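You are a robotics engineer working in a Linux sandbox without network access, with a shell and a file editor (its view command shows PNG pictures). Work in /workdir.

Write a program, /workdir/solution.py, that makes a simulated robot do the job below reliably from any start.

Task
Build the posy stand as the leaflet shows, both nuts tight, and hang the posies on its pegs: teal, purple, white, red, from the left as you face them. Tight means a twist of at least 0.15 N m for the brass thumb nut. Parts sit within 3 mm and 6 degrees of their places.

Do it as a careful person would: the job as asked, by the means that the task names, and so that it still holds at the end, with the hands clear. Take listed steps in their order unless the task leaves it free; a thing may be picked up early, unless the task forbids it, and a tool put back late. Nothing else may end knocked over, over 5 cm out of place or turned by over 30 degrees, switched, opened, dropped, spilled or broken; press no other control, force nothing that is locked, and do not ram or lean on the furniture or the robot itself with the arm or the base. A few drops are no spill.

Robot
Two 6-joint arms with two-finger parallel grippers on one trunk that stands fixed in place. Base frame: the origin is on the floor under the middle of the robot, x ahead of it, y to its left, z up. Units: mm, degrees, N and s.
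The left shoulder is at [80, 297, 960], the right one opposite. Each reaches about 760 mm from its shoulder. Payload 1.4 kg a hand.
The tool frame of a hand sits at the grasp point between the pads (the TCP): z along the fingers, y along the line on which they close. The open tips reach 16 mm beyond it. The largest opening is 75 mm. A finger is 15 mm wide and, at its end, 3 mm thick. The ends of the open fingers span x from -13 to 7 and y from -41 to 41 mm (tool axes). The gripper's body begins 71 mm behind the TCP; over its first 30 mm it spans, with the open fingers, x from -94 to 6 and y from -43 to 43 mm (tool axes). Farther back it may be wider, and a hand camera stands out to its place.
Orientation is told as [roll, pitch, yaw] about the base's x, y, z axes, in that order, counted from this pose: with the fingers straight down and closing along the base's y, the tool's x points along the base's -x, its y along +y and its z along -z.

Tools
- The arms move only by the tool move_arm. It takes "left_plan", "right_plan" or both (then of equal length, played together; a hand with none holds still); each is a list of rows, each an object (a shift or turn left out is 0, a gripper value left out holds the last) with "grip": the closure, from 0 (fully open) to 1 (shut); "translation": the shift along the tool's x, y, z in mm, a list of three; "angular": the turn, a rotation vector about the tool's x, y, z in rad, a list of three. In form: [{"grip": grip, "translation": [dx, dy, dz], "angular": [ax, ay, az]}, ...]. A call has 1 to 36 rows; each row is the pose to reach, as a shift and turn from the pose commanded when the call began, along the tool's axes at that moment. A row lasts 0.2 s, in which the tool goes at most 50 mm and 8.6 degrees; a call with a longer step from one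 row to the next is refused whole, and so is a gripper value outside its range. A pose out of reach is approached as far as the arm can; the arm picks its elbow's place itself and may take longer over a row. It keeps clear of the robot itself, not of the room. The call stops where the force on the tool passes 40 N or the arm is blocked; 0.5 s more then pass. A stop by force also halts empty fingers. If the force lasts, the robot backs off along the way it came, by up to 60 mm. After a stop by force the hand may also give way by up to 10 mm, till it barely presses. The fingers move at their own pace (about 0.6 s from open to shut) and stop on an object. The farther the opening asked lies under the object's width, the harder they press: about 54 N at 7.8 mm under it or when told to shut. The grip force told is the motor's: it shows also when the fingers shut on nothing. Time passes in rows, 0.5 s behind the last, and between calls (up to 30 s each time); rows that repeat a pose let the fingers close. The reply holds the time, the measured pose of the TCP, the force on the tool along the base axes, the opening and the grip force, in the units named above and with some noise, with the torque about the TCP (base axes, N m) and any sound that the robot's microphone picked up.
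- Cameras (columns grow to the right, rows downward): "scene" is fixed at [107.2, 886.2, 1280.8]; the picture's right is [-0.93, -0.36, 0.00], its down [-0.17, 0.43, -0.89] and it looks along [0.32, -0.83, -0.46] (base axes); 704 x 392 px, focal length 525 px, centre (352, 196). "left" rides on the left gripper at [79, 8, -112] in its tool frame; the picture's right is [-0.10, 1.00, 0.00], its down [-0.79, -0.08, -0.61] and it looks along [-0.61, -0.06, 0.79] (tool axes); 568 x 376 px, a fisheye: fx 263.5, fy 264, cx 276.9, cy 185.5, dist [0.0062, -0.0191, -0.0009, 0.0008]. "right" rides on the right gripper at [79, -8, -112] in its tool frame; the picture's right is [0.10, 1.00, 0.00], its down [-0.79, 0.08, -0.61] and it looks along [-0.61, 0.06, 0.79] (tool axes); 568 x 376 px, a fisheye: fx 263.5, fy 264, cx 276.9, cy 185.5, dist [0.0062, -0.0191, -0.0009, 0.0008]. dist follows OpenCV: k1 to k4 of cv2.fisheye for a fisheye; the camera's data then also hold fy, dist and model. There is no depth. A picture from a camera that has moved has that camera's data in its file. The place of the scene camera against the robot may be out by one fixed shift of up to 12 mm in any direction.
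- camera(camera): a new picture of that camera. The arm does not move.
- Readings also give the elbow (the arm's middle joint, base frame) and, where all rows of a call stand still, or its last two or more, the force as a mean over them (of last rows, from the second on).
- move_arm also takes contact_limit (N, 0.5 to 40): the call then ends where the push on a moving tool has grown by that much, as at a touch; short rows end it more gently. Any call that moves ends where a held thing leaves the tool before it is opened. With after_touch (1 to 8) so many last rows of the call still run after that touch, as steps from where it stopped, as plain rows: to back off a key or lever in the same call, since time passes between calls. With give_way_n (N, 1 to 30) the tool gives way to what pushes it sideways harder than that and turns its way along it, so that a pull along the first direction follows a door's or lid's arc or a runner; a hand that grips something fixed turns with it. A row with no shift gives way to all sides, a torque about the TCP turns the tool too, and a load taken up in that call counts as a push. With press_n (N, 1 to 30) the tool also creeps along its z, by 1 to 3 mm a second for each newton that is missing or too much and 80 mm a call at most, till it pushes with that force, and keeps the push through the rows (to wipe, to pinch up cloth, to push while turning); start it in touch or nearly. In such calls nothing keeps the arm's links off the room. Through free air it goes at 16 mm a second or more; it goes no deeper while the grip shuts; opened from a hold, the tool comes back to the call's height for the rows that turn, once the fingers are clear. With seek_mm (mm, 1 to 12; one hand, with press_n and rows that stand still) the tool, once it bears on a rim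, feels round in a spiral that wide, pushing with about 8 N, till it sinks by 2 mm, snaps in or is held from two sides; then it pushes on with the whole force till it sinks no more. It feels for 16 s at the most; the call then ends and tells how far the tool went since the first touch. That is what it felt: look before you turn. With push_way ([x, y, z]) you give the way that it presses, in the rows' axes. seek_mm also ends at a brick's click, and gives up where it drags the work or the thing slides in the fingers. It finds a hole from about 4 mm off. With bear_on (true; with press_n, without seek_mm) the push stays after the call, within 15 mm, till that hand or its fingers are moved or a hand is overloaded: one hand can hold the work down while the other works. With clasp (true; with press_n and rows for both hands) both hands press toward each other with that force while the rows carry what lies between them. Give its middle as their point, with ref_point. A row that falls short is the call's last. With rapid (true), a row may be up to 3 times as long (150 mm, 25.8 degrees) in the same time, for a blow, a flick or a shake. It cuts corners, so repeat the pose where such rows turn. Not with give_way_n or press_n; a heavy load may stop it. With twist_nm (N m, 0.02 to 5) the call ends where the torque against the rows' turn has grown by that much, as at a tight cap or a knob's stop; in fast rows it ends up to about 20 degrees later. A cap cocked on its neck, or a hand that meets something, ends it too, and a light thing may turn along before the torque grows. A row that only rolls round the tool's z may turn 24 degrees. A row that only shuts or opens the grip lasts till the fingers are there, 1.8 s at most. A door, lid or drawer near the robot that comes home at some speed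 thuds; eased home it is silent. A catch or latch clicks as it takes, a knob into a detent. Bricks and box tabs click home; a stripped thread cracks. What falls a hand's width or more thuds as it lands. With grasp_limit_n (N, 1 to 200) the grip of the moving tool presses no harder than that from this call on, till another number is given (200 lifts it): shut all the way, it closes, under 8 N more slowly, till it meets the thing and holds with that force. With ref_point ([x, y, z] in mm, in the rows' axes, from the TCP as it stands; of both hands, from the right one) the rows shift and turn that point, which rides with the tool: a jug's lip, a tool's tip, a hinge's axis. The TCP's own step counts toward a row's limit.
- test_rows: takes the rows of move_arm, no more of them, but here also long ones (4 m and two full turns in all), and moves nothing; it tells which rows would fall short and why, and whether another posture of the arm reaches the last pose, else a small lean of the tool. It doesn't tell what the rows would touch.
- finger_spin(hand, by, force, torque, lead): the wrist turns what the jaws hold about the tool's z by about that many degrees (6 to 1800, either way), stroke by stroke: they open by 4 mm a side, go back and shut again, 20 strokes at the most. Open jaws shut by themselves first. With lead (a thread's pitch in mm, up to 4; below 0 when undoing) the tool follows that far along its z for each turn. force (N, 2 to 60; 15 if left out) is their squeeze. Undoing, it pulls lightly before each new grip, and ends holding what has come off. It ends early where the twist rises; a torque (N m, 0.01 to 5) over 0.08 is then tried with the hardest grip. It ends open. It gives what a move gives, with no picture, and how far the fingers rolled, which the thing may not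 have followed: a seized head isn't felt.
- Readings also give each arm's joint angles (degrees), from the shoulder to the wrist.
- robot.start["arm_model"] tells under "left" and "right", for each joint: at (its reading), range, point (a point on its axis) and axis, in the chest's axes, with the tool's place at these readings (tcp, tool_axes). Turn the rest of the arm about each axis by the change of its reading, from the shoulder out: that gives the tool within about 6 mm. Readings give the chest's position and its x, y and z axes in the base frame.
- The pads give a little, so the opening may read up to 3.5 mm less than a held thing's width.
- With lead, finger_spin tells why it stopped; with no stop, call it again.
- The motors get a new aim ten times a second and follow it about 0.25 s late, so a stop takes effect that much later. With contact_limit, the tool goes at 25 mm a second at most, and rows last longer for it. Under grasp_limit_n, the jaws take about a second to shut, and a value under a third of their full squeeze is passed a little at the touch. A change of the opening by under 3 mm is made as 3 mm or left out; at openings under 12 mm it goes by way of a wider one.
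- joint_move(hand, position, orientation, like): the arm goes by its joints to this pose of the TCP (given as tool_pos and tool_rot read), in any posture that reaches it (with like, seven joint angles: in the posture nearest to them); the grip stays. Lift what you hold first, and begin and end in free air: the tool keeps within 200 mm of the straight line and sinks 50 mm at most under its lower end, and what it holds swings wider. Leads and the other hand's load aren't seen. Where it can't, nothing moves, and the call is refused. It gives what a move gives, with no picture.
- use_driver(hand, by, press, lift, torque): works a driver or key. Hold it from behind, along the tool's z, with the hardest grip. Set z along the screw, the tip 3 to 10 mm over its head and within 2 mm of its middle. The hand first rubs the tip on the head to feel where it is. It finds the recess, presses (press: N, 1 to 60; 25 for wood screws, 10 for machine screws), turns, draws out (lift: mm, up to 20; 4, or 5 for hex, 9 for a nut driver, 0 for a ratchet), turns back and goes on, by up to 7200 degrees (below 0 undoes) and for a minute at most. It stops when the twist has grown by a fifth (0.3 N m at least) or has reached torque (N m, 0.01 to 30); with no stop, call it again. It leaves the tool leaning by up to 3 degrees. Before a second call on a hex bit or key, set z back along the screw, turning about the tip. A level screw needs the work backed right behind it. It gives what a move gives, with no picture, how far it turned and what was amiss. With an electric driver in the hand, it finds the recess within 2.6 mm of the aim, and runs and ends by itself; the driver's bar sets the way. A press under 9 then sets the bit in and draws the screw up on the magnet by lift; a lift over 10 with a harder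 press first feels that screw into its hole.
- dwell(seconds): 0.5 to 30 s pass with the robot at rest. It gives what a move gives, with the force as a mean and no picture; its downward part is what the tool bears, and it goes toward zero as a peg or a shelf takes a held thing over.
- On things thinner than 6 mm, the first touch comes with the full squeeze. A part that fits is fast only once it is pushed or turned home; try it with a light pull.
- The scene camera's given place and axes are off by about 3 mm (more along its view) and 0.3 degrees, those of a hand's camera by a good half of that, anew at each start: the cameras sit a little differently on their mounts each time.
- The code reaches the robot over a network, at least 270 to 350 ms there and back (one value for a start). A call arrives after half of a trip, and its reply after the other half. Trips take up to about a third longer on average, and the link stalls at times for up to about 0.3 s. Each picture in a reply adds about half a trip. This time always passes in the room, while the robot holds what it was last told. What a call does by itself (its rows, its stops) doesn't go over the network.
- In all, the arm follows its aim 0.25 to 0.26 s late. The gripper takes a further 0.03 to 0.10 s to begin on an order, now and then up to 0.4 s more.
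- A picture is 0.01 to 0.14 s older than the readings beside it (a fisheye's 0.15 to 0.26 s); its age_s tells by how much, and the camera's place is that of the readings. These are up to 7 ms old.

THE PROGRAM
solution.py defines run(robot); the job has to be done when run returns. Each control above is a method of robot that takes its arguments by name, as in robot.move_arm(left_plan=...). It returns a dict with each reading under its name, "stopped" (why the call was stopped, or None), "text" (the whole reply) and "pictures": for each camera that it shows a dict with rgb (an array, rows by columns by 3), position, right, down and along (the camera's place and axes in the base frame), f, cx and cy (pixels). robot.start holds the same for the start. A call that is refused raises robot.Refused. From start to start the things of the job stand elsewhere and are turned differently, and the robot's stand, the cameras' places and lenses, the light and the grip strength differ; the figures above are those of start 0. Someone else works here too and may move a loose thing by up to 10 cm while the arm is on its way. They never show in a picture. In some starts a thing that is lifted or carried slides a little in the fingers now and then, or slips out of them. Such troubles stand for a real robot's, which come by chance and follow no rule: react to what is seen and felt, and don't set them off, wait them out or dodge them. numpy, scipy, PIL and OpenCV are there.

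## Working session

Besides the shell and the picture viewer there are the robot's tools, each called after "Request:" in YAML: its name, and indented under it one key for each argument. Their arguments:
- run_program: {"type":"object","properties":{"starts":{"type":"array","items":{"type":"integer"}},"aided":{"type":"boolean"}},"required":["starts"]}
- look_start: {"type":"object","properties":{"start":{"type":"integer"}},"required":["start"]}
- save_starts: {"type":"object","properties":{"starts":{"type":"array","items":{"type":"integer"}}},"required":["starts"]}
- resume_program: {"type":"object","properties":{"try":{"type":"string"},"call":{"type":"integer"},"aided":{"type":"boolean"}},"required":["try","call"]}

Start 0 reads:
t: 0.0
left_tool_pos: [362.4, 243.0, 969.0]
left_tool_rot: [0.2, -0.2, 0.1]
left_contact_force: [-0.9, -0.4, -0.2]
left_ft_torque: [0.01, 0.01, -0.01]
left_gripper_width: 74.9
left_grasp_force: 0.1
left_joint angles: [9.4, 17.2, 0.0, 87.2, 75.4, 90.2, 9.5]
left_elbow: [157.0, 283.9, 1211.9]
right_tool_pos: [287.5, -422.1, 965.2]
right_tool_rot: [-0.6, 0.0, -0.1]
right_contact_force: [0.5, -0.3, 0.1]
right_ft_torque: [-0.01, 0.03, -0.01]
right_gripper_width: 74.9
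right_grasp_force: 0.0
right_joint angles: [-23.9, 5.4, 0.0, 102.3, 72.1, 90.6, -23.8]
right_elbow: [101.0, -318.0, 1223.0]
chest position: [0.1, 0.1, 960.0]
chest axes: [[1.0, 0.0, 0.0], [0.0, 1.0, 0.0], [0.0, 0.0, 1.0]]
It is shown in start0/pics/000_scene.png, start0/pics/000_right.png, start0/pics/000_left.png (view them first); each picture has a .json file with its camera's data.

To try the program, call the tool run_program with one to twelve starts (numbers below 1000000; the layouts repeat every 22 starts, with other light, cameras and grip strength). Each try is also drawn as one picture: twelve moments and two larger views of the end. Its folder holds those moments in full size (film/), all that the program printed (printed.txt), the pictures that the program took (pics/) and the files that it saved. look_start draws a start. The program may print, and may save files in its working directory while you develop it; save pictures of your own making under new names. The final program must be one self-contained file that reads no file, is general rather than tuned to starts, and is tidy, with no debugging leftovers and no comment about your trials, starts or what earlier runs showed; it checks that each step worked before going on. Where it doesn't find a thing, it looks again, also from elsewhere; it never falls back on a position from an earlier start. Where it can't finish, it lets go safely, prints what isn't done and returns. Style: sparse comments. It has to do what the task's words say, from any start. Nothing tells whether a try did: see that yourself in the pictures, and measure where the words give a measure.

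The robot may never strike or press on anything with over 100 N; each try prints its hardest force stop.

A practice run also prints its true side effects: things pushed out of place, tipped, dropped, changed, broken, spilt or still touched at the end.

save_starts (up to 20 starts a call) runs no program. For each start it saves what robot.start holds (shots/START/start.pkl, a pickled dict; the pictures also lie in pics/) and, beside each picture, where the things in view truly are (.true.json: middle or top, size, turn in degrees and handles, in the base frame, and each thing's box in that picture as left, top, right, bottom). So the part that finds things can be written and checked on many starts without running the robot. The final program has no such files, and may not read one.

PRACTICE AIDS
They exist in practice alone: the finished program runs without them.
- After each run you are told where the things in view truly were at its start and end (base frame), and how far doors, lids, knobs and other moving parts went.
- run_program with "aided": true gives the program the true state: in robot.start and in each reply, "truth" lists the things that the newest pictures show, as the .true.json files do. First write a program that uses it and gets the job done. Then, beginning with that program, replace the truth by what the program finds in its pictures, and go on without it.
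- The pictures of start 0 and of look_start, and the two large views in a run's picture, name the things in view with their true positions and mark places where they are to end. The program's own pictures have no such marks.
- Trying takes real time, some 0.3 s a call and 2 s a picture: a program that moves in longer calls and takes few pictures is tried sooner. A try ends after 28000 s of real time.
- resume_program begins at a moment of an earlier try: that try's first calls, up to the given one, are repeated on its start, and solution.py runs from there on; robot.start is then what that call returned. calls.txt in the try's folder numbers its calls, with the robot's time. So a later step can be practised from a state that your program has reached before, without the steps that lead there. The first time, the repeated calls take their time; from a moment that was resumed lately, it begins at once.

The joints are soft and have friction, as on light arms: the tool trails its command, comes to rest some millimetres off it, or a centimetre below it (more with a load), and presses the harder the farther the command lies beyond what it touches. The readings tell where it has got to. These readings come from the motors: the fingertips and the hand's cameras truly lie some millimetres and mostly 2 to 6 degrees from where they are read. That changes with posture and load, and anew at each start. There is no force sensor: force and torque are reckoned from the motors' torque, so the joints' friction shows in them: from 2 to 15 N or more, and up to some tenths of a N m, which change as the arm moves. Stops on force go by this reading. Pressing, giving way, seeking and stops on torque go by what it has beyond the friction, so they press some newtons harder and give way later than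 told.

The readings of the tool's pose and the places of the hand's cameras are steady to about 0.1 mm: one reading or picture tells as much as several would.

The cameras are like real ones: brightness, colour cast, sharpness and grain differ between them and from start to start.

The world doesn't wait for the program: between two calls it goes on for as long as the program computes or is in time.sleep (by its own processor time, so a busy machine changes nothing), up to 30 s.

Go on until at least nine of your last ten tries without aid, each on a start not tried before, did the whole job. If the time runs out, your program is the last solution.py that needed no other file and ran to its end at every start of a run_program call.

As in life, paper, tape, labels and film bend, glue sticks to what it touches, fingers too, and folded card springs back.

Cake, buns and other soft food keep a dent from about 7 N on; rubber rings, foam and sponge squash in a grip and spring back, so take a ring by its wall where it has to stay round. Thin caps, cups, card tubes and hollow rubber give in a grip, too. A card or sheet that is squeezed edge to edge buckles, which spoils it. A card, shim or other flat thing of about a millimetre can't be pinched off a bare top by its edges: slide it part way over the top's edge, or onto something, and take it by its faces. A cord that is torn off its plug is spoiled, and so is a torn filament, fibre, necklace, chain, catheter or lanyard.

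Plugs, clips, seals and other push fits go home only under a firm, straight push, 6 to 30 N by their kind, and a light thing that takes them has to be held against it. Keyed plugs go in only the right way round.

```bash
cd /workdir; ls -laR . | head -50; cat start0/pics/*.json; nproc; free -g; python3 -c "import cv2, scipy, numpy; print(cv2.__version__, scipy.__version__, numpy.__version__)"; pip list 2>/dev/null
```

```text
.:
total 16
drwxr-xr-x  4 agent agent 4096 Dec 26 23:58 .
drwxr-xr-x 22 root  root  4096 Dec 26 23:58 ..
drwxr-xr-x  2 agent agent 4096 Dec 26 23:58 pics
drwxr-xr-x  3 agent agent 4096 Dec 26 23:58 start0

./pics:
total 8
drwxr-xr-x 2 agent agent 4096 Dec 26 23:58 .
drwxr-xr-x 4 agent agent 4096 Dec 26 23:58 ..

./start0:
total 12
drwxr-xr-x 3 agent agent 4096 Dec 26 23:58 .
drwxr-xr-x 4 agent agent 4096 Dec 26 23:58 ..
drwxr-xr-x 2 agent agent 4096 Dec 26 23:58 pics

./start0/pics:
total 1000
drwxr-xr-x 2 agent agent   4096 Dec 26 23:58 .
drwxr-xr-x 3 agent agent   4096 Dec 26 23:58 ..
-rw-r--r-- 1 agent agent    273 Jan  1  1970 000_left.json
-rw-r--r-- 1 agent agent 264933 Jan  1  1970 000_left.png
-rw-r--r-- 1 agent agent    274 Jan  1  1970 000_right.json
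-rw-r--r-- 1 agent agent 296815 Jan  1  1970 000_right.png
-rw-r--r-- 1 agent agent    196 Jan  1  1970 000_scene.json
-rw-r--r-- 1 agent agent 437622 Jan  1  1970 000_scene.png
{"position": [283.2, 250.7, 1081.0], "right": [0.095, 0.9955, 0.0026], "down": [0.7839, -0.0764, 0.6162], "along": [0.6137, -0.0566, -0.7876], "f": 263.5, "cx": 276.9, "cy": 185.5, "fy": 264.0, "dist": [0.0062, -0.0191, -0.0009, 0.0008], "model": "fisheye", "age_s": 0.206}{"position": [209.3, -427.8, 1077.2], "right": [-0.0964, 0.9952, -0.0121], "down": [0.786, 0.0836, 0.6126], "along": [0.6107, 0.0495, -0.7904], "f": 263.5, "cx": 276.9, "cy": 185.5, "fy": 264.0, "dist": [0.0062, -0.0191, -0.0009, 0.0008], "model": "fisheye", "age_s": 0.217}{"position": [107.2, 886.2, 1280.8], "right": [-0.9337, -0.3579, 0.0], "down": [-0.1663, 0.4337, -0.8856], "along": [0.317, -0.8269, -0.4645], "f": 525.4, "cx": 352.0, "cy": 196.0, "age_s": 0.082}2
               total        used        free      shared  buff/cache   available
Mem:               3           0           3           0           0           3
Swap:              0           0           0
4.12.0 1.16.1 2.3.5
```

View /workdir/start0/pics/000_scene.png

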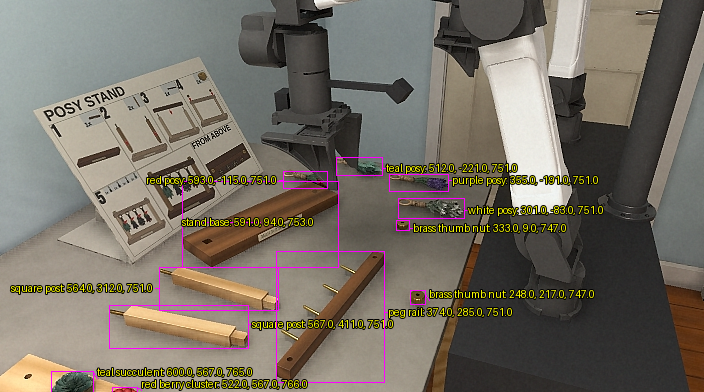

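View /workdir/start0/pics/000_right.png

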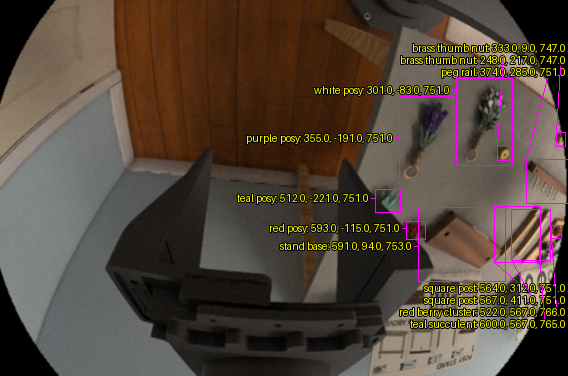

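View /workdir/start0/pics/000_left.png

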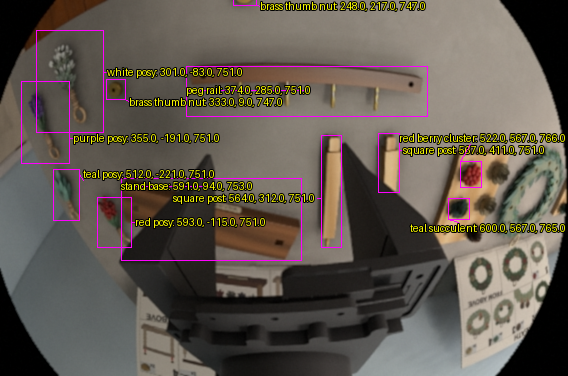

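Request:
save_starts:
  starts: [0,1,2,3,4,5,6,7,8,9,10,11,12,13,14,15,16,17,18,19]

```text
shots/0: start.pkl, pics/000_scene.true.json, pics/000_right.true.json, pics/000_left.true.json
shots/1: start.pkl, pics/000_scene.true.json, pics/000_right.true.json, pics/000_left.true.json
shots/2: start.pkl, pics/000_scene.true.json, pics/000_right.true.json, pics/000_left.true.json
shots/3: start.pkl, pics/000_scene.true.json, pics/000_right.true.json, pics/000_left.true.json
shots/4: start.pkl, pics/000_scene.true.json, pics/000_right.true.json, pics/000_left.true.json
shots/5: start.pkl, pics/000_scene.true.json, pics/000_right.true.json, pics/000_left.true.json
shots/6: start.pkl, pics/000_scene.true.json, pics/000_right.true.json, pics/000_left.true.json
shots/7: start.pkl, pics/000_scene.true.json, pics/000_right.true.json, pics/000_left.true.json
shots/8: start.pkl, pics/000_scene.true.json, pics/000_right.true.json, pics/000_left.true.json
shots/9: start.pkl, pics/000_scene.true.json, pics/000_right.true.json, pics/000_left.true.json
shots/10: start.pkl, pics/000_scene.true.json, pics/000_right.true.json, pics/000_left.true.json
shots/11: start.pkl, pics/000_scene.true.json, pics/000_right.true.json, pics/000_left.true.json
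shots/12: start.pkl, pics/000_scene.true.json, pics/000_right.true.json, pics/000_left.true.json
shots/13: start.pkl, pics/000_scene.true.json, pics/000_right.true.json, pics/000_left.true.json
shots/14: start.pkl, pics/000_scene.true.json, pics/000_right.true.json, pics/000_left.true.json
shots/15: start.pkl, pics/000_scene.true.json, pics/000_right.true.json, pics/000_left.true.json
shots/16: start.pkl, pics/000_scene.true.json, pics/000_right.true.json, pics/000_left.true.json
shots/17: start.pkl, pics/000_scene.true.json, pics/000_right.true.json, pics/000_left.true.json
shots/18: start.pkl, pics/000_scene.true.json, pics/000_right.true.json, pics/000_left.true.json
shots/19: start.pkl, pics/000_scene.true.json, pics/000_right.true.json, pics/000_left.true.json
```

Request:
save_starts:
  starts: [20,21,22,23,24,25,26,27,28,29,30,31,32,33,34,35,36,37,38,39]

```text
shots/20: start.pkl, pics/000_scene.true.json, pics/000_right.true.json, pics/000_left.true.json
shots/21: start.pkl, pics/000_scene.true.json, pics/000_right.true.json, pics/000_left.true.json
shots/22: start.pkl, pics/000_scene.true.json, pics/000_right.true.json, pics/000_left.true.json
shots/23: start.pkl, pics/000_scene.true.json, pics/000_right.true.json, pics/000_left.true.json
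shots/24: start.pkl, pics/000_scene.true.json, pics/000_right.true.json, pics/000_left.true.json
shots/25: start.pkl, pics/000_scene.true.json, pics/000_right.true.json, pics/000_left.true.json
shots/26: start.pkl, pics/000_scene.true.json, pics/000_right.true.json, pics/000_left.true.json
shots/27: start.pkl, pics/000_scene.true.json, pics/000_right.true.json, pics/000_left.true.json
shots/28: start.pkl, pics/000_scene.true.json, pics/000_right.true.json, pics/000_left.true.json
shots/29: start.pkl, pics/000_scene.true.json, pics/000_right.true.json, pics/000_left.true.json
shots/30: start.pkl, pics/000_scene.true.json, pics/000_right.true.json, pics/000_left.true.json
shots/31: start.pkl, pics/000_scene.true.json, pics/000_right.true.json, pics/000_left.true.json
shots/32: start.pkl, pics/000_scene.true.json, pics/000_right.true.json, pics/000_left.true.json
shots/33: start.pkl, pics/000_scene.true.json, pics/000_right.true.json, pics/000_left.true.json
shots/34: start.pkl, pics/000_scene.true.json, pics/000_right.true.json, pics/000_left.true.json
shots/35: start.pkl, pics/000_scene.true.json, pics/000_right.true.json, pics/000_left.true.json
shots/36: start.pkl, pics/000_scene.true.json, pics/000_right.true.json, pics/000_left.true.json
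shots/37: start.pkl, pics/000_scene.true.json, pics/000_right.true.json, pics/000_left.true.json
shots/38: start.pkl, pics/000_scene.true.json, pics/000_right.true.json, pics/000_left.true.json
shots/39: start.pkl, pics/000_scene.true.json, pics/000_right.true.json, pics/000_left.true.json
```

```bash
cd /workdir; ls shots/0 shots/0/pics; cat shots/0/pics/000_scene.true.json; python3 -c "
import pickle
s=pickle.load(open('shots/0/start.pkl','rb'))
for k,v in s.items():
    if k=='pictures':
        for c,p in v.items(): print(c,{kk:(vv if kk!='rgb' else vv.shape) for kk,vv in p.items()})
    else: print(k,repr(v))
"
```

```text
shots/0:
pics
start.pkl

shots/0/pics:
000_left.json
000_left.png
000_left.true.json
000_right.json
000_right.png
000_right.true.json
000_scene.json
000_scene.png
000_scene.true.json
{"time_s": 0.0, "things": [{"name": "stand base", "centre": [591.0, 94.0, 753.0], "size": [320.0, 90.0, 26.0], "yaw": -112.0, "tilt": 0, "foot_top_z": [740.0, 766.0], "box": [182, 181, 338, 267]}, {"name": "square post", "centre": [564.0, 312.0, 751.0], "size": [22.0, 22.0, 229.0], "yaw": -92.0, "tilt": 90, "foot_top_z": [740.0, 762.0], "box": [159, 267, 278, 310]}, {"name": "square post", "centre": [567.0, 411.0, 751.0], "size": [22.0, 22.0, 229.0], "yaw": -85.0, "tilt": 90, "foot_top_z": [740.0, 762.0], "box": [109, 305, 248, 348]}, {"name": "peg rail", "centre": [374.0, 285.0, 751.0], "size": [304.0, 56.0, 22.0], "yaw": 84.0, "tilt": 0, "foot_top_z": [740.0, 762.0], "box": [276, 251, 384, 382]}, {"name": "teal posy", "centre": [512.0, -221.0, 751.0], "size": [48.0, 22.0, 138.0], "yaw": -103.0, "tilt": 90, "foot_top_z": [740.0, 762.0], "box": [336, 157, 382, 175]}, {"name": "purple posy", "centre": [355.0, -191.0, 751.0], "size": [48.0, 22.0, 138.0], "yaw": -90.0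, "tilt": 90, "foot_top_z": [740.0, 762.0], "box": [389, 174, 448, 191]}, {"name": "white posy", "centre": [301.0, -83.0, 751.0], "size": [48.0, 22.0, 138.0], "yaw": -87.0, "tilt": 90, "foot_top_z": [740.0, 762.0], "box": [398, 198, 464, 218]}, {"name": "red posy", "centre": [593.0, -115.0, 751.0], "size": [48.0, 22.0, 138.0], "yaw": -93.0, "tilt": 90, "foot_top_z": [740.0, 762.0], "box": [283, 171, 327, 188]}, {"name": "brass thumb nut", "centre": [248.0, 217.0, 747.0], "size": [24.0, 24.0, 14.0], "yaw": 11.0, "tilt": 0, "foot_top_z": [740.0, 754.0], "box": [410, 290, 425, 304]}, {"name": "brass thumb nut", "centre": [333.0, 9.0, 747.0], "size": [24.0, 24.0, 14.0], "yaw": -55.0, "tilt": 0, "foot_top_z": [740.0, 754.0], "box": [396, 220, 409, 230]}, {"name": "red berry cluster", "centre": [522.0, 567.0, 766.0], "size": [49.0, 49.0, 44.0], "yaw": 169.0, "tilt": 0, "foot_top_z": [744.0, 788.0], "box": [112, 387, 137, 392]}, {"name": "teal succulent", "centre": [600.0, 567.0, 765.0], "size": [50.0, 50.0, 41.0], "yaw": -117.0, "tilt": 0, "foot_top_z": [744.0, 785.0], "box": [51, 371, 93, 392]}]}stopped None
text 't: 0.0\nleft_tool_pos: [362.4, 243.0, 969.0]\nleft_tool_rot: [0.2, -0.2, 0.1]\nleft_contact_force: [-0.9, -0.4, -0.2]\nleft_ft_torque: [0.01, 0.01, -0.01]\nleft_gripper_width: 74.9\nleft_grasp_force: 0.1\nleft_joint angles: [9.4, 17.2, 0.0, 87.2, 75.4, 90.2, 9.5]\nleft_elbow: [157.0, 283.9, 1211.9]\nright_tool_pos: [287.5, -422.1, 965.2]\nright_tool_rot: [-0.6, 0.0, -0.1]\nright_contact_force: [0.5, -0.3, 0.1]\nright_ft_torque: [-0.01, 0.03, -0.01]\nright_gripper_width: 74.9\nright_grasp_force: 0.0\nright_joint angles: [-23.9, 5.4, 0.0, 102.3, 72.1, 90.6, -23.8]\nright_elbow: [101.0, -318.0, 1223.0]\nchest position: [0.1, 0.1, 960.0]\nchest axes: [[1.0, 0.0, 0.0], [0.0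, 1.0, 0.0], [0.0, 0.0, 1.0]]'
t 0.0
left_tool_pos [362.4, 243.0, 969.0]
left_tool_rot [0.2, -0.2, 0.1]
left_contact_force [-0.9, -0.4, -0.2]
left_ft_torque [0.01, 0.01, -0.01]
left_gripper_width 74.9
left_grasp_force 0.1
left_joint angles [9.4, 17.2, 0.0, 87.2, 75.4, 90.2, 9.5]
left_elbow [157.0, 283.9, 1211.9]
right_tool_pos [287.5, -422.1, 965.2]
right_tool_rot [-0.6, 0.0, -0.1]
right_contact_force [0.5, -0.3, 0.1]
right_ft_torque [-0.01, 0.03, -0.01]
right_gripper_width 74.9
right_grasp_force 0.0
right_joint angles [-23.9, 5.4, 0.0, 102.3, 72.1, 90.6, -23.8]
right_elbow [101.0, -318.0, 1223.0]
chest position [0.1, 0.1, 960.0]
chest axes [[1.0, 0.0, 0.0], [0.0, 1.0, 0.0], [0.0, 0.0, 1.0]]
scene {'position': array([ 107.2,  886.2, 1280.8]), 'right': array([-0.9337, -0.3579,  0.    ]), 'down': array([-0.1663,  0.4337, -0.8856]), 'along': array([ 0.317 , -0.8269, -0.4645]), 'f': 525.4, 'cx': 352.0, 'cy': 196.0, 'age_s': 0.082, 'rgb': (392, 704, 3)}
right {'position': array([ 209.3, -427.8, 1077.2]), 'right': array([-0.0964,  0.9952, -0.0121]), 'down': array([0.786 , 0.0836, 0.6126]), 'along': array([ 0.6107,  0.0495, -0.7904]), 'f': 263.5, 'cx': 276.9, 'cy': 185.5, 'fy': 264.0, 'dist': array([ 0.0062, -0.0191, -0.0009,  0.0008]), 'model': 'fisheye', 'age_s': 0.217, 'rgb': (376, 568, 3)}
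left {'position': array([ 283.2,  250.7, 1081. ]), 'right': array([0.095 , 0.9955, 0.0026]), 'down': array([ 0.7839, -0.0764,  0.6162]), 'along': array([ 0.6137, -0.0566, -0.7876]), 'f': 263.5, 'cx': 276.9, 'cy': 185.5, 'fy': 264.0, 'dist': array([ 0.0062, -0.0191, -0.0009,  0.0008]), 'model': 'fisheye', 'age_s': 0.206, 'rgb': (376, 568, 3)}
arm_model {'left': {'at': [9.42, 17.19, 0.0, 87.23, 75.39, 90.22, 9.52], 'range': [[-148.0, 173.0], [-88.0, 118.0], [0.0, 0.0], [2.0, 175.0], [-88.0, 88.0], [2.0, 178.0], [-118.0, 118.0]], 'point': [[60.0, 300.0, -40.9], [79.7, 296.7, 0.0], [79.7, 296.7, 0.0], [156.7, 283.9, 252.2], [405.5, 242.7, 249.3], [444.7, 236.2, 175.5], [405.9, 242.8, 140.0]], 'axis': [[0.0, 0.0, -1.0], [0.1636, 0.9865, 0.0], [0.0, 0.0, 0.0], [0.1636, 0.9865, 0.0], [0.1636, 0.9865, 0.0], [0.9865, -0.1636, 0.0033], [-0.0039, -0.0033, 1.0]], 'slides': [False, False, False, False, False, False, False], 'tcp': [362.4, 243.1, 8.9], 'tool_axes': [[-1.0, -0.0019, -0.0039], [-0.0019, 1.0, 0.0032], [0.0039, 0.0033, -1.0]]}, 'right': {'at': [-23.91, 5.39, 0.0, 102.28, 72.06, 90.57, -23.82], 'range': [[-148.0, 173.0], [-88.0, 118.0], [0.0, 0.0], [2.0, 175.0], [-88.0, 88.0], [2.0, 178.0], [-118.0, 118.0]], 'point': [[60.0, -300.0, -40.9], [78.3, -308.1, 0.0], [78.3, -308.1, 0.0], [101.0, -318.1, 262.8], [331.0, -420.1, 245.6], [367.5, -436.3, 171.8], [331.4, -420.7, 136.3]], 'axis': [[0.0, 0.0, 1.0], [0.4053, 0.9142, 0.0], [0.0, 0.0, 0.0], [0.4053, 0.9142, 0.0], [0.4053, 0.9142, 0.0], [-0.9142, 0.4052, -0.0048], [0.0003, -0.011, -0.9999]], 'slides': [False, False, False, False, False, False, False], 'tcp': [287.4, -422.1, 5.3], 'tool_axes': [[-1.0, 0.0015, -0.0004], [0.0015, 0.9999, -0.011], [0.0003, -0.011, -0.9999]]}}
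```

```bash
cd /workdir; mkdir -p dev view; python3 -c "
import cv2
im=cv2.imread('shots/0/pics/000_scene.png')
c=im[45:275,25:290]
cv2.imwrite('view/a.png',cv2.resize(c,None,fx=5,fy=5,interpolation=cv2.INTER_CUBIC))
"
```

```text
(no output)
```

View /workdir/view/a.png

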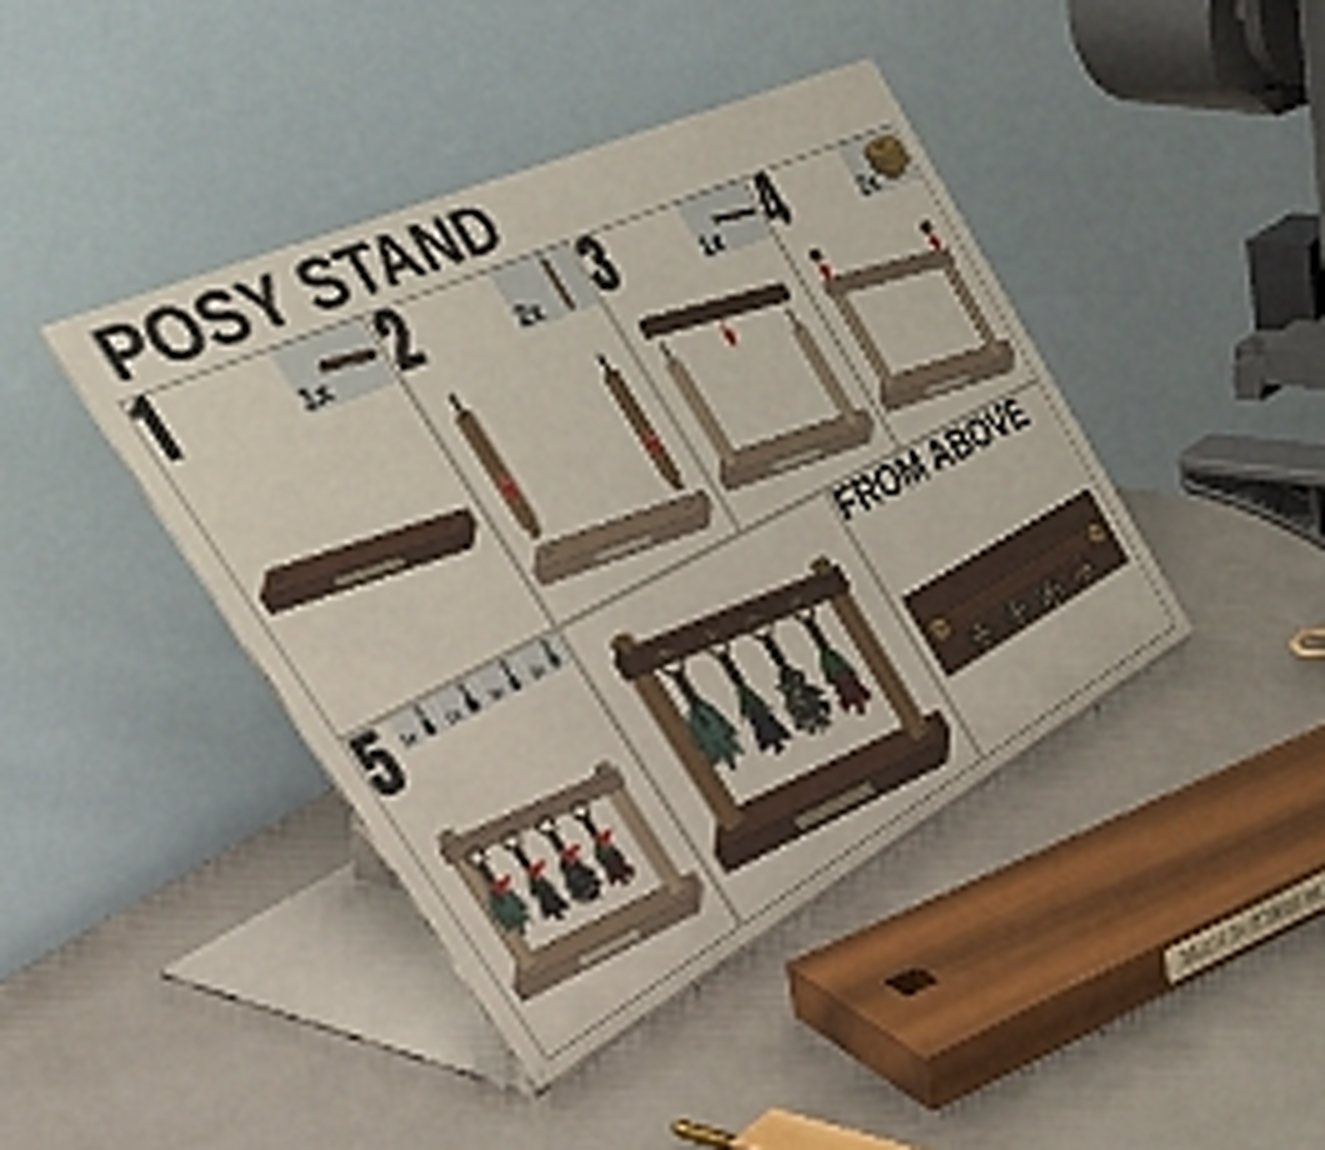

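```bash
cd /workdir; python3 -c "
import cv2, numpy as np
for g in range(2):
    ims=[cv2.imread(f'shots/{i}/pics/000_scene.png') for i in range(g*12,g*12+12)]
    for k,im in enumerate(ims): cv2.putText(im,str(g*12+k),(5,25),0,0.9,(0,255,255),2)
    cv2.imwrite(f'view/sc{g}.png',np.vstack([np.hstack(ims[r*3:r*3+3]) for r in range(4)]))
"
python3 -c "
import json,pickle
for i in range(24):
    th={}
    for c in ['scene','left','right']:
        for t in json.load(open(f'shots/{i}/pics/000_{c}.true.json'))['things']:
            th[(t['name'],tuple(t['centre']))]=t
    s=pickle.load(open(f'shots/{i}/start.pkl','rb'))
    print(i,'L',s['left_tool_pos'],'R',s['right_tool_pos'],s['chest position'],s['pictures']['scene']['position'])
    print('   ','; '.join(f\"{t['name'].replace('brass thumb ','').replace(' posy','').replace('square ','').replace('stand ','').replace('peg ','')} {t['centre'][0]:.0f},{t['centre'][1]:.0f},{t['centre'][2]:.0f} y{t['yaw']:.0f}\" for k,t in sorted(th.items())))
"
```

```text
0 L [362.4, 243.0, 969.0] R [287.5, -422.1, 965.2] [0.1, 0.1, 960.0] [ 107.2  886.2 1280.8]
    nut 248,217,747 y11; nut 333,9,747 y-55; rail 374,285,751 y84; purple 355,-191,751 y-90; red berry cluster 522,567,766 y169; red 593,-115,751 y-93; post 564,312,751 y-92; post 567,411,751 y-85; base 591,94,753 y-112; teal 512,-221,751 y-103; teal succulent 600,567,765 y-117; white 301,-83,751 y-87
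1 L [269.0, 52.1, 964.1] R [318.5, -231.6, 985.0] [0.0, -0.0, 960.0] [  98.4  805.8 1212.8]
    nut 184,-80,747 y-174; nut 252,-126,747 y-176; rail 315,-35,751 y-88; purple 292,-374,751 y-100; red 508,-263,751 y-83; post 444,153,751 y-86; post 541,263,751 y-70; base 490,-48,753 y-78; teal 469,-340,751 y-86; white 288,-268,751 y-86
2 L [319.9, 96.7, 969.4] R [319.2, -234.2, 968.9] [-0.1, -0.1, 960.0] [ 202.2  834.9 1083.6]
    nut 262,7,747 y135; nut 284,-86,747 y88; rail 367,-12,751 y-97; purple 302,-350,751 y-94; red berry cluster 522,417,766 y169; red 478,-249,751 y-99; post 566,149,751 y-91; post 620,217,751 y-96; base 617,-41,753 y89; teal 538,-347,751 y-93; white 301,-245,751 y-111
3 L [295.2, 154.4, 1029.4] R [247.8, -111.6, 1024.2] [-0.1, -0.1, 960.0] [ 181.5 -827.1 1169.8]
    nut 315,-22,747 y75; nut 372,-39,747 y-100; rail 477,76,751 y-91; purple 375,-269,751 y-95; red 554,-170,751 y-90; post 498,315,751 y-91; post 650,271,751 y-91; base 579,31,753 y-91; teal 544,-246,751 y-95; white 344,-112,751 y-94
4 L [312.8, 117.7, 963.9] R [338.9, -201.6, 964.0] [0.0, -0.1, 960.0] [  76.8 -834.4 1209.7]
    nut 242,-68,747 y-104; nut 312,-12,747 y-15; rail 407,8,751 y-88; purple 300,-302,751 y-90; red 559,-227,751 y-76; post 498,206,751 y-94; post 545,306,751 y-97; base 557,-4,753 y-80; teal 504,-319,751 y-97; white 284,-224,751 y-86
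5 L [258.8, 84.2, 1019.7] R [349.3, -182.6, 963.3] [0.0, 0.1, 960.0] [ 198.9 -852.8 1208.6]
    nut 227,91,747 y-163; nut 301,-138,747 y-38; rail 319,58,751 y-100; posy leaflet 658,-71,873 y-88; purple 235,-329,751 y-82; red 454,-220,751 y-90; post 412,290,751 y-85; post 546,209,751 y-92; base 463,-5,753 y-85; teal 454,-310,751 y-102; white 276,-236,751 y-75
6 L [376.3, 195.3, 963.8] R [262.3, -79.7, 1018.5] [0.1, -0.1, 960.0] [ -13.6 1180.8 1124.5]
    nut 327,181,747 y91; nut 350,94,747 y57; rail 464,97,751 y-91; purple 374,-197,751 y-82; red 663,-139,751 y-63; post 558,304,751 y-87; post 560,367,751 y-98; base 614,98,753 y-98; teal 540,-235,751 y-87; white 380,-117,751 y-86
7 L [291.3, 163.9, 1004.8] R [279.7, -436.9, 991.7] [0.2, 0.0, 960.0] [ 235.4  901.4 1247.8]
    nut 237,95,747 y22; nut 302,16,747 y-65; rail 405,157,751 y-97; purple 301,-177,751 y-99; red 499,-74,751 y-82; post 512,378,751 y-90; post 686,329,751 y-88; base 648,120,753 y86; teal 493,-159,751 y-81; white 312,-58,751 y-103
8 L [297.9, 149.5, 969.1] R [320.8, -90.3, 968.6] [-0.0, -0.1, 960.0] [ -65.3 1228.6 1145.1]
    nut 303,38,747 y42; nut 327,-30,747 y37; rail 422,34,751 y91; purple 338,-256,751 y-82; red 461,-170,751 y-84; post 488,256,751 y-88; post 586,349,751 y-65; base 523,57,753 y91; teal 527,-263,751 y-110; white 304,-157,751 y-94
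9 L [322.2, 227.8, 1030.2] R [315.1, -109.7, 968.7] [-0.0, 0.1, 960.1] [ 123.6 1262.8 1297.8]
    nut 211,-45,747 y-104; nut 230,45,747 y103; rail 327,142,751 y-80; purple 247,-214,751 y-102; red 458,-113,751 y-88; post 432,405,751 y-80; post 513,319,751 y-85; base 515,105,753 y-98; teal 461,-209,751 y-97; white 293,-116,751 y-89
10 L [303.4, 254.0, 969.3] R [263.9, -65.3, 968.8] [-0.0, -0.0, 959.9] [ 235.2 -736.5 1088.8]
    nut 400,77,747 y-81; nut 403,142,747 y149; rail 509,130,751 y-76; purple 350,-178,751 y-82; red 530,-95,751 y-86; post 576,365,751 y-94; post 578,456,751 y-72; base 660,166,753 y97; teal 552,-176,751 y-85; white 339,-66,751 y-122
11 L [322.2, 229.9, 964.7] R [267.6, -53.3, 963.5] [-0.2, -0.1, 960.0] [ -48.5 1296.4 1246.2]
    nut 285,21,747 y-109; nut 296,72,747 y119; rail 394,133,751 y-102; purple 335,-146,751 y-93; red 504,-70,751 y-90; post 566,452,751 y-74; post 598,364,751 y-84; base 531,146,753 y-85; teal 507,-148,751 y-79; white 338,-70,751 y-88
12 L [296.6, 149.4, 1021.3] R [323.9, -82.1, 963.6] [-0.1, -0.0, 960.0] [  68.2  925.8 1162.4]
    nut 191,56,747 y111; nut 236,8,747 y-171; rail 317,127,751 y-82; purple 242,-205,751 y-74; red 458,-115,751 y-92; post 517,411,751 y-71; post 528,312,751 y-93; base 470,95,753 y-99; teal 479,-207,751 y-105; white 299,-81,751 y-93
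13 L [295.3, 262.7, 969.1] R [301.4, -394.9, 965.8] [0.2, -0.2, 959.9] [  92.6  922.1 1091.8]
    nut 266,97,747 y161; nut 312,308,747 y10; rail 386,203,751 y-94; purple 304,-146,751 y-84; red 526,-73,751 y-93; post 533,423,751 y-83; post 563,356,751 y-90; base 578,161,753 y-108; teal 511,-165,751 y-103; white 294,-32,751 y-105
14 L [252.2, 101.5, 1026.9] R [270.7, -449.2, 1006.9] [-0.1, 0.0, 960.0] [ 275.2  924.6 1208.6]
    nut 205,136,747 y-51; nut 208,-66,747 y-57; rail 381,26,751 y-76; purple 241,-280,751 y-92; red 454,-170,751 y-90; post 511,256,751 y-88; post 552,358,751 y-76; base 544,55,753 y104; teal 496,-247,751 y-80; white 282,-190,751 y-87
15 L [277.5, 186.3, 1016.2] R [261.7, -83.8, 1025.9] [-0.0, -0.1, 960.0] [ 202.9 -766.9 1242.8]
    nut 226,-88,747 y7; nut 302,39,747 y-51; rail 434,121,751 y-87; purple 302,-210,751 y-104; red 552,-121,751 y-92; post 519,317,751 y-91; post 594,374,751 y-85; base 554,114,753 y97; teal 524,-215,751 y-77; white 328,-111,751 y-105
16 L [345.1, 191.4, 964.0] R [310.0, -124.9, 1004.1] [-0.0, 0.2, 960.0] [ 423.5 -836.  1166.5]
    nut 329,39,747 y-133; nut 334,-10,747 y83; rail 417,49,751 y-97; purple 359,-269,751 y-76; red berry cluster 572,517,766 y169; red 514,-167,751 y-90; post 533,255,751 y-90; post 597,346,751 y-80; base 605,49,753 y-86; teal 552,-255,751 y-107; white 356,-164,751 y-81
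17 L [306.3, 131.3, 968.9] R [309.8, -125.8, 969.2] [0.1, 0.1, 959.9] [ 227.4  932.9 1110.4]
    nut 363,31,747 y77; nut 404,175,747 y-145; rail 540,32,751 y-94; purple 360,-237,751 y-87; red 564,-168,751 y-87; post 578,270,751 y-86; post 620,362,751 y-98; base 667,61,753 y86; teal 546,-245,751 y-86; white 336,-115,751 y-83
18 L [315.2, 237.4, 1022.9] R [316.7, -102.5, 968.8] [0.2, 0.1, 959.9] [ 172.   882.1 1191.1]
    nut 257,176,747 y-73; nut 258,-19,747 y124; rail 398,78,751 y-100; purple 325,-199,751 y-104; red 538,-107,751 y-81; post 526,370,751 y-94; post 581,317,751 y-90; base 579,115,753 y-111; teal 562,-209,751 y-73; white 334,-120,751 y-90
19 L [343.5, 193.6, 968.7] R [285.3, -427.4, 965.0] [-0.1, 0.1, 959.9] [ 246.7  942.8 1156.5]
    nut 239,-44,747 y54; nut 280,180,747 y57; rail 390,84,751 y-97; purple 383,-218,751 y-73; red 569,-116,751 y-91; post 532,407,751 y-70; post 559,309,751 y-88; base 584,104,753 y-68; teal 617,-196,751 y-97; white 315,-125,751 y-95
20 L [262.3, 70.4, 999.2] R [296.3, -154.7, 969.0] [-0.1, -0.1, 960.0] [ 242.2  868.1 1112.5]
    nut 246,-117,747 y9; nut 285,-20,747 y148; rail 385,-1,751 y-79; purple 238,-306,751 y-102; red 464,-212,751 y-92; post 441,315,751 y-116; post 536,207,751 y-83; base 558,1,753 y-94; teal 449,-300,751 y-81; white 280,-215,751 y-86
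21 L [285.8, 170.0, 1005.8] R [269.5, -39.7, 996.1] [0.0, 0.1, 960.0] [ 205.3 1302.  1186.3]
    nut 241,195,747 y68; nut 277,77,747 y-71; rail 387,172,751 y-94; purple 369,-205,751 y-73; red 504,-120,751 y-90; post 460,379,751 y-104; post 588,310,751 y-92; base 591,84,753 y-55; teal 573,-204,751 y-101; white 309,-53,751 y-71
22 L [315.4, 237.3, 1003.0] R [320.7, -93.3, 968.7] [0.0, 0.1, 959.9] [ 279.1  964.5 1209.2]
    nut 248,217,747 y11; nut 333,9,747 y-55; rail 374,285,751 y84; purple 355,-191,751 y-90; red 593,-115,751 y-93; post 564,312,751 y-92; post 567,411,751 y-85; base 591,94,753 y-112; teal 512,-221,751 y-103; white 301,-83,751 y-87
23 L [266.0, 57.8, 964.5] R [273.6, -191.3, 1029.0] [0.0, -0.1, 960.1] [  28.6  819.7 1061.5]
    nut 184,-80,747 y-174; nut 252,-126,747 y-176; rail 315,-35,751 y-88; purple 292,-374,751 y-100; red 508,-263,751 y-83; post 444,153,751 y-86; post 541,263,751 y-70; base 490,-48,753 y-78; teal 469,-340,751 y-86; white 288,-268,751 y-86
```

View /workdir/view/sc0.png

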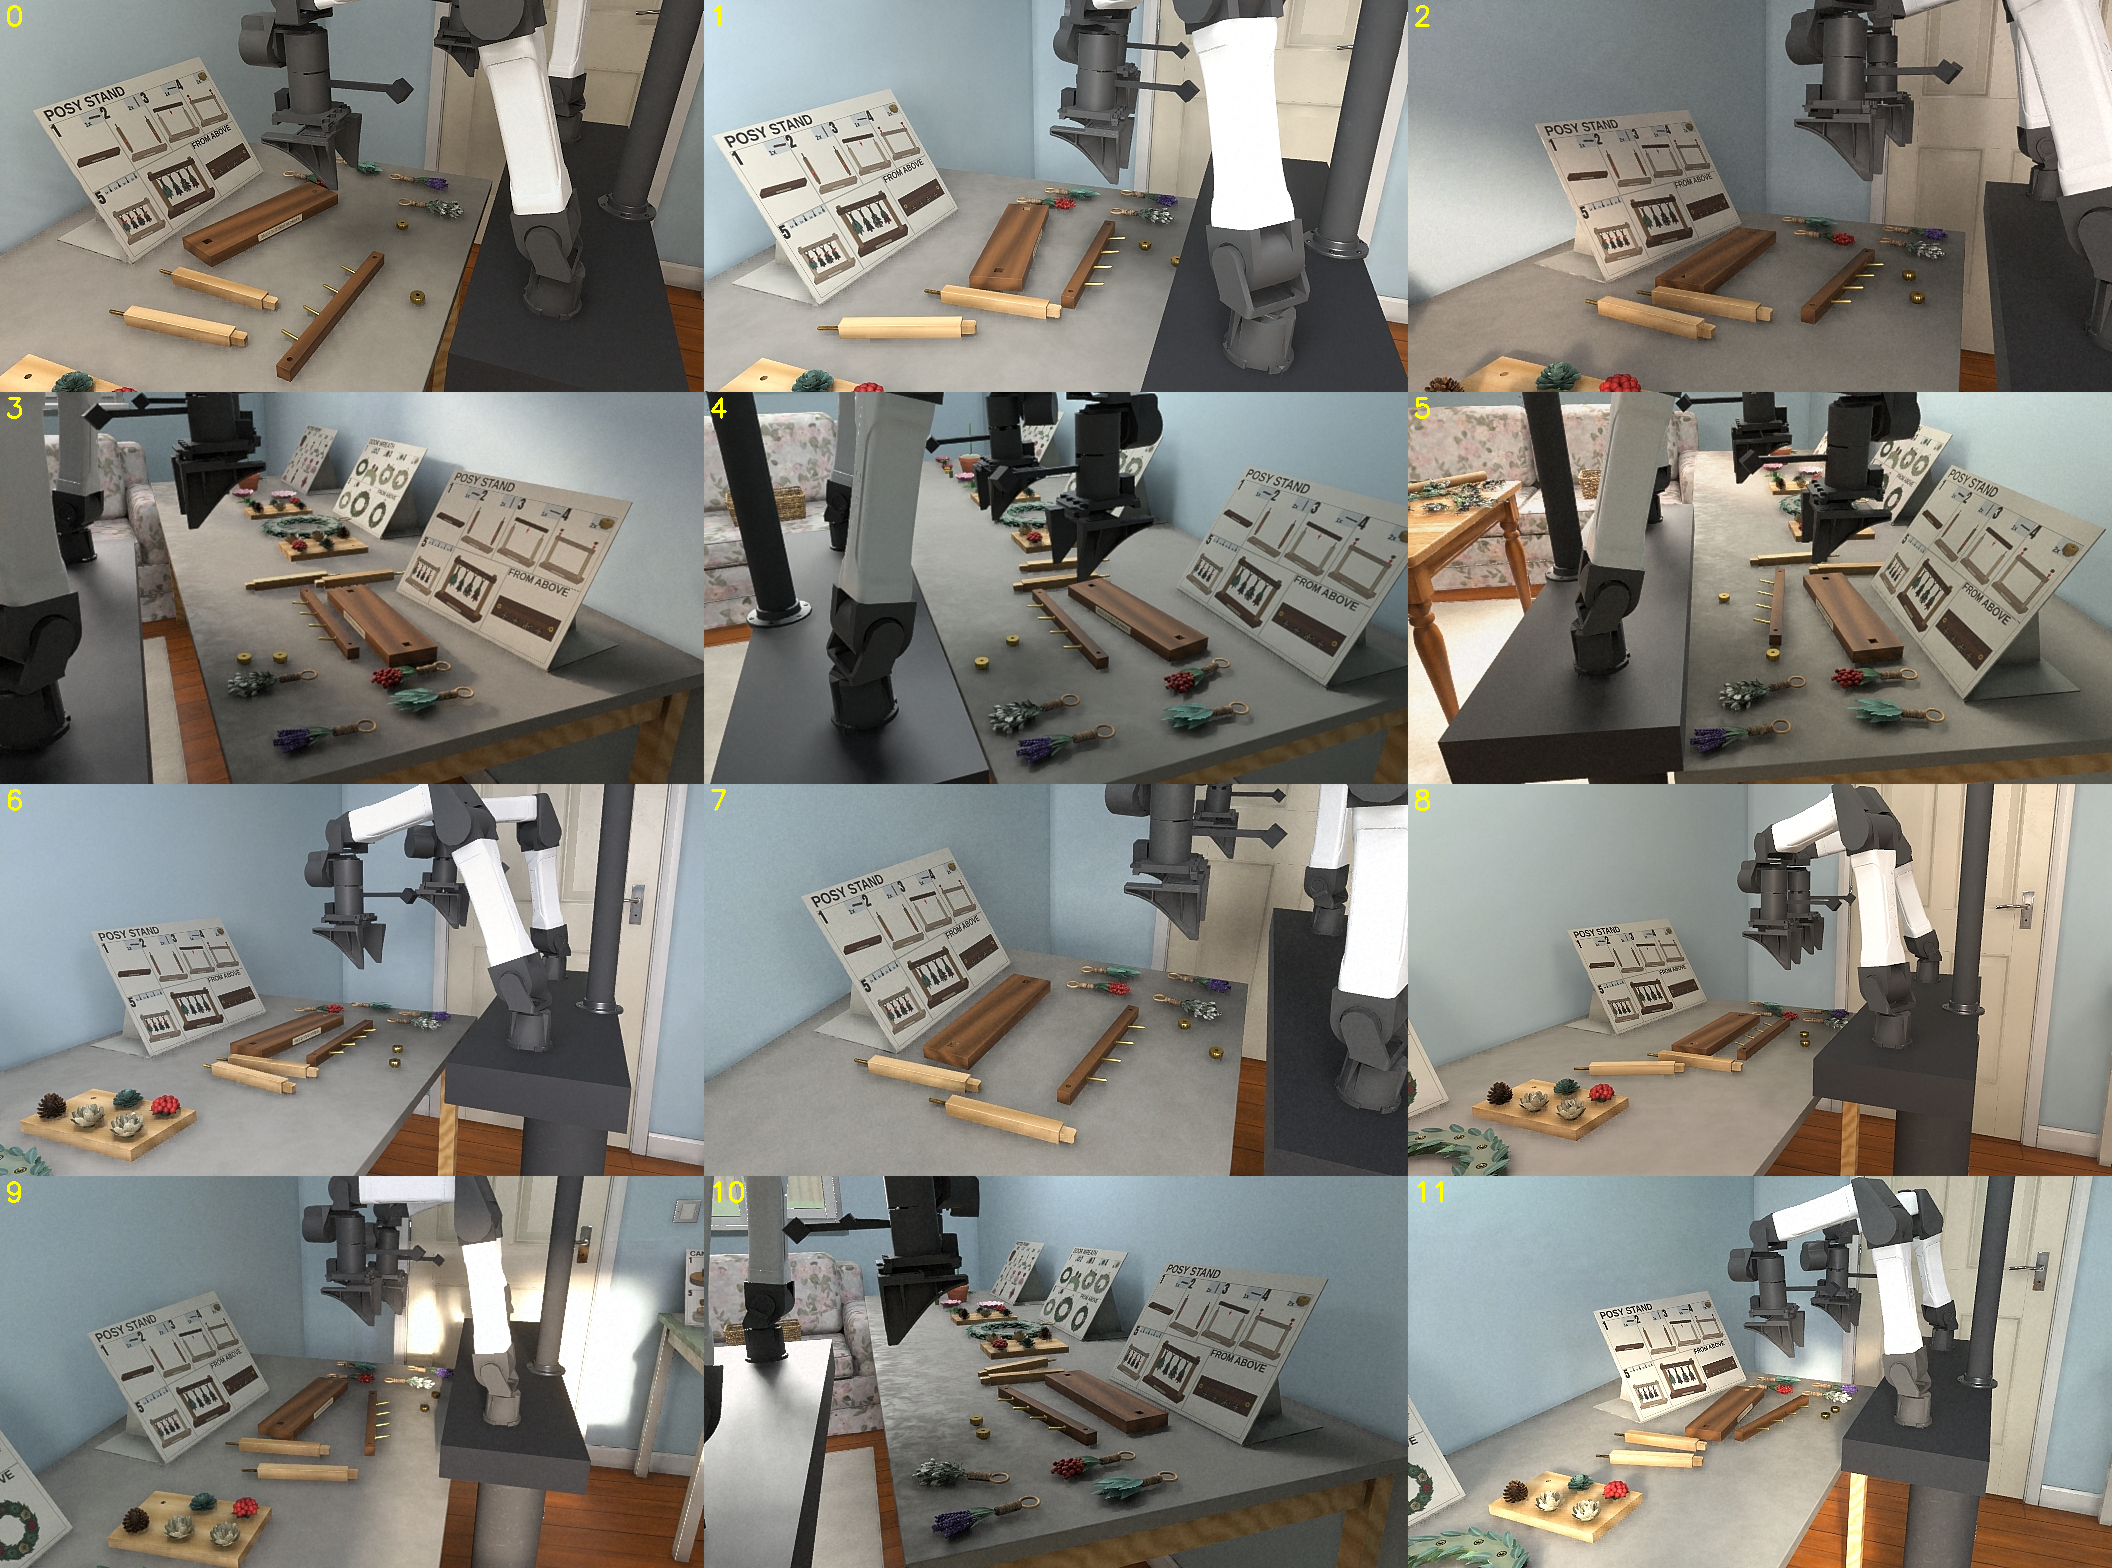

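Request:
look_start:
  start: 7

```text
t: 0.0
left_tool_pos: [291.3, 163.9, 1004.8]
left_tool_rot: [0.1, -0.1, -0.1]
left_contact_force: [0.0, -0.3, -0.4]
left_ft_torque: [0.01, 0.03, 0.02]
left_gripper_width: 74.9
left_grasp_force: 0.0
left_joint angles: [26.4, 7.8, 0.0, 90.6, 81.6, 90.1, 26.3]
left_elbow: [110.0, 275.1, 1222.1]
right_tool_pos: [279.7, -436.9, 991.7]
right_tool_rot: [-0.8, -0.1, 0.0]
right_contact_force: [0.1, -1.0, 0.1]
right_ft_torque: [-0.02, 0.04, 0.01]
right_gripper_width: 74.9
right_grasp_force: 0.0
right_joint angles: [-27.1, 5.0, 0.0, 96.6, 77.9, 90.7, -27.1]
right_elbow: [97.9, -319.8, 1222.9]
chest position: [0.2, 0.0, 960.0]
chest axes: [[1.0, 0.0, 0.0], [0.0, 1.0, 0.0], [0.0, 0.0, 1.0]]
pictures: runs/003_start7/pics/000_scene.png, runs/003_start7/pics/000_right.png, runs/003_start7/pics/000_left.png
```

```bash
cd /workdir; cat > solution.py <<'EOF'
import numpy as np, time, os, sys
def run(robot):
    print(os.getcwd(), sys.version, [m for m in dir(robot) if not m.startswith('_')])
    def show(r):
        print({k:(v if k not in('pictures','text','truth') else None) for k,v in r.items()})
        print('TEXT', r['text'])
        print('PICS', {c:[k for k in p] for c,p in r.get('pictures',{}).items()})
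        print('TRUTH', str(r.get('truth'))[:600])
    t=time.time()
    r=robot.move_arm(left_plan=[{"translation":[0,0,-10*i]} for i in range(1,6)]); show(r); print(time.time()-t); t=time.time()
    r=robot.camera(camera='left'); show(r); print(time.time()-t); t=time.time()
    r=robot.test_rows(left_plan=[{"translation":[-500,0,0]}]); show(r); print(time.time()-t); t=time.time()
    r=robot.joint_move(hand='right',position=[350,-150,950],orientation=[0,-20,20]); show(r); print(time.time()-t); t=time.time()
    r=robot.dwell(seconds=1); show(r); print(time.time()-t); t=time.time()
    r=robot.move_arm(right_plan=[{"grip":1}]); show(r); print(time.time()-t); t=time.time()
    r=robot.move_arm(left_plan=[{"grip":0.5}],right_plan=[{"grip":0.7}]); show(r); print(time.time()-t); t=time.time()
    r=robot.finger_spin(hand='right',by=120,lead=1.0); show(r); print(time.time()-t); t=time.time()
EOF
```

```text
(no output)
```

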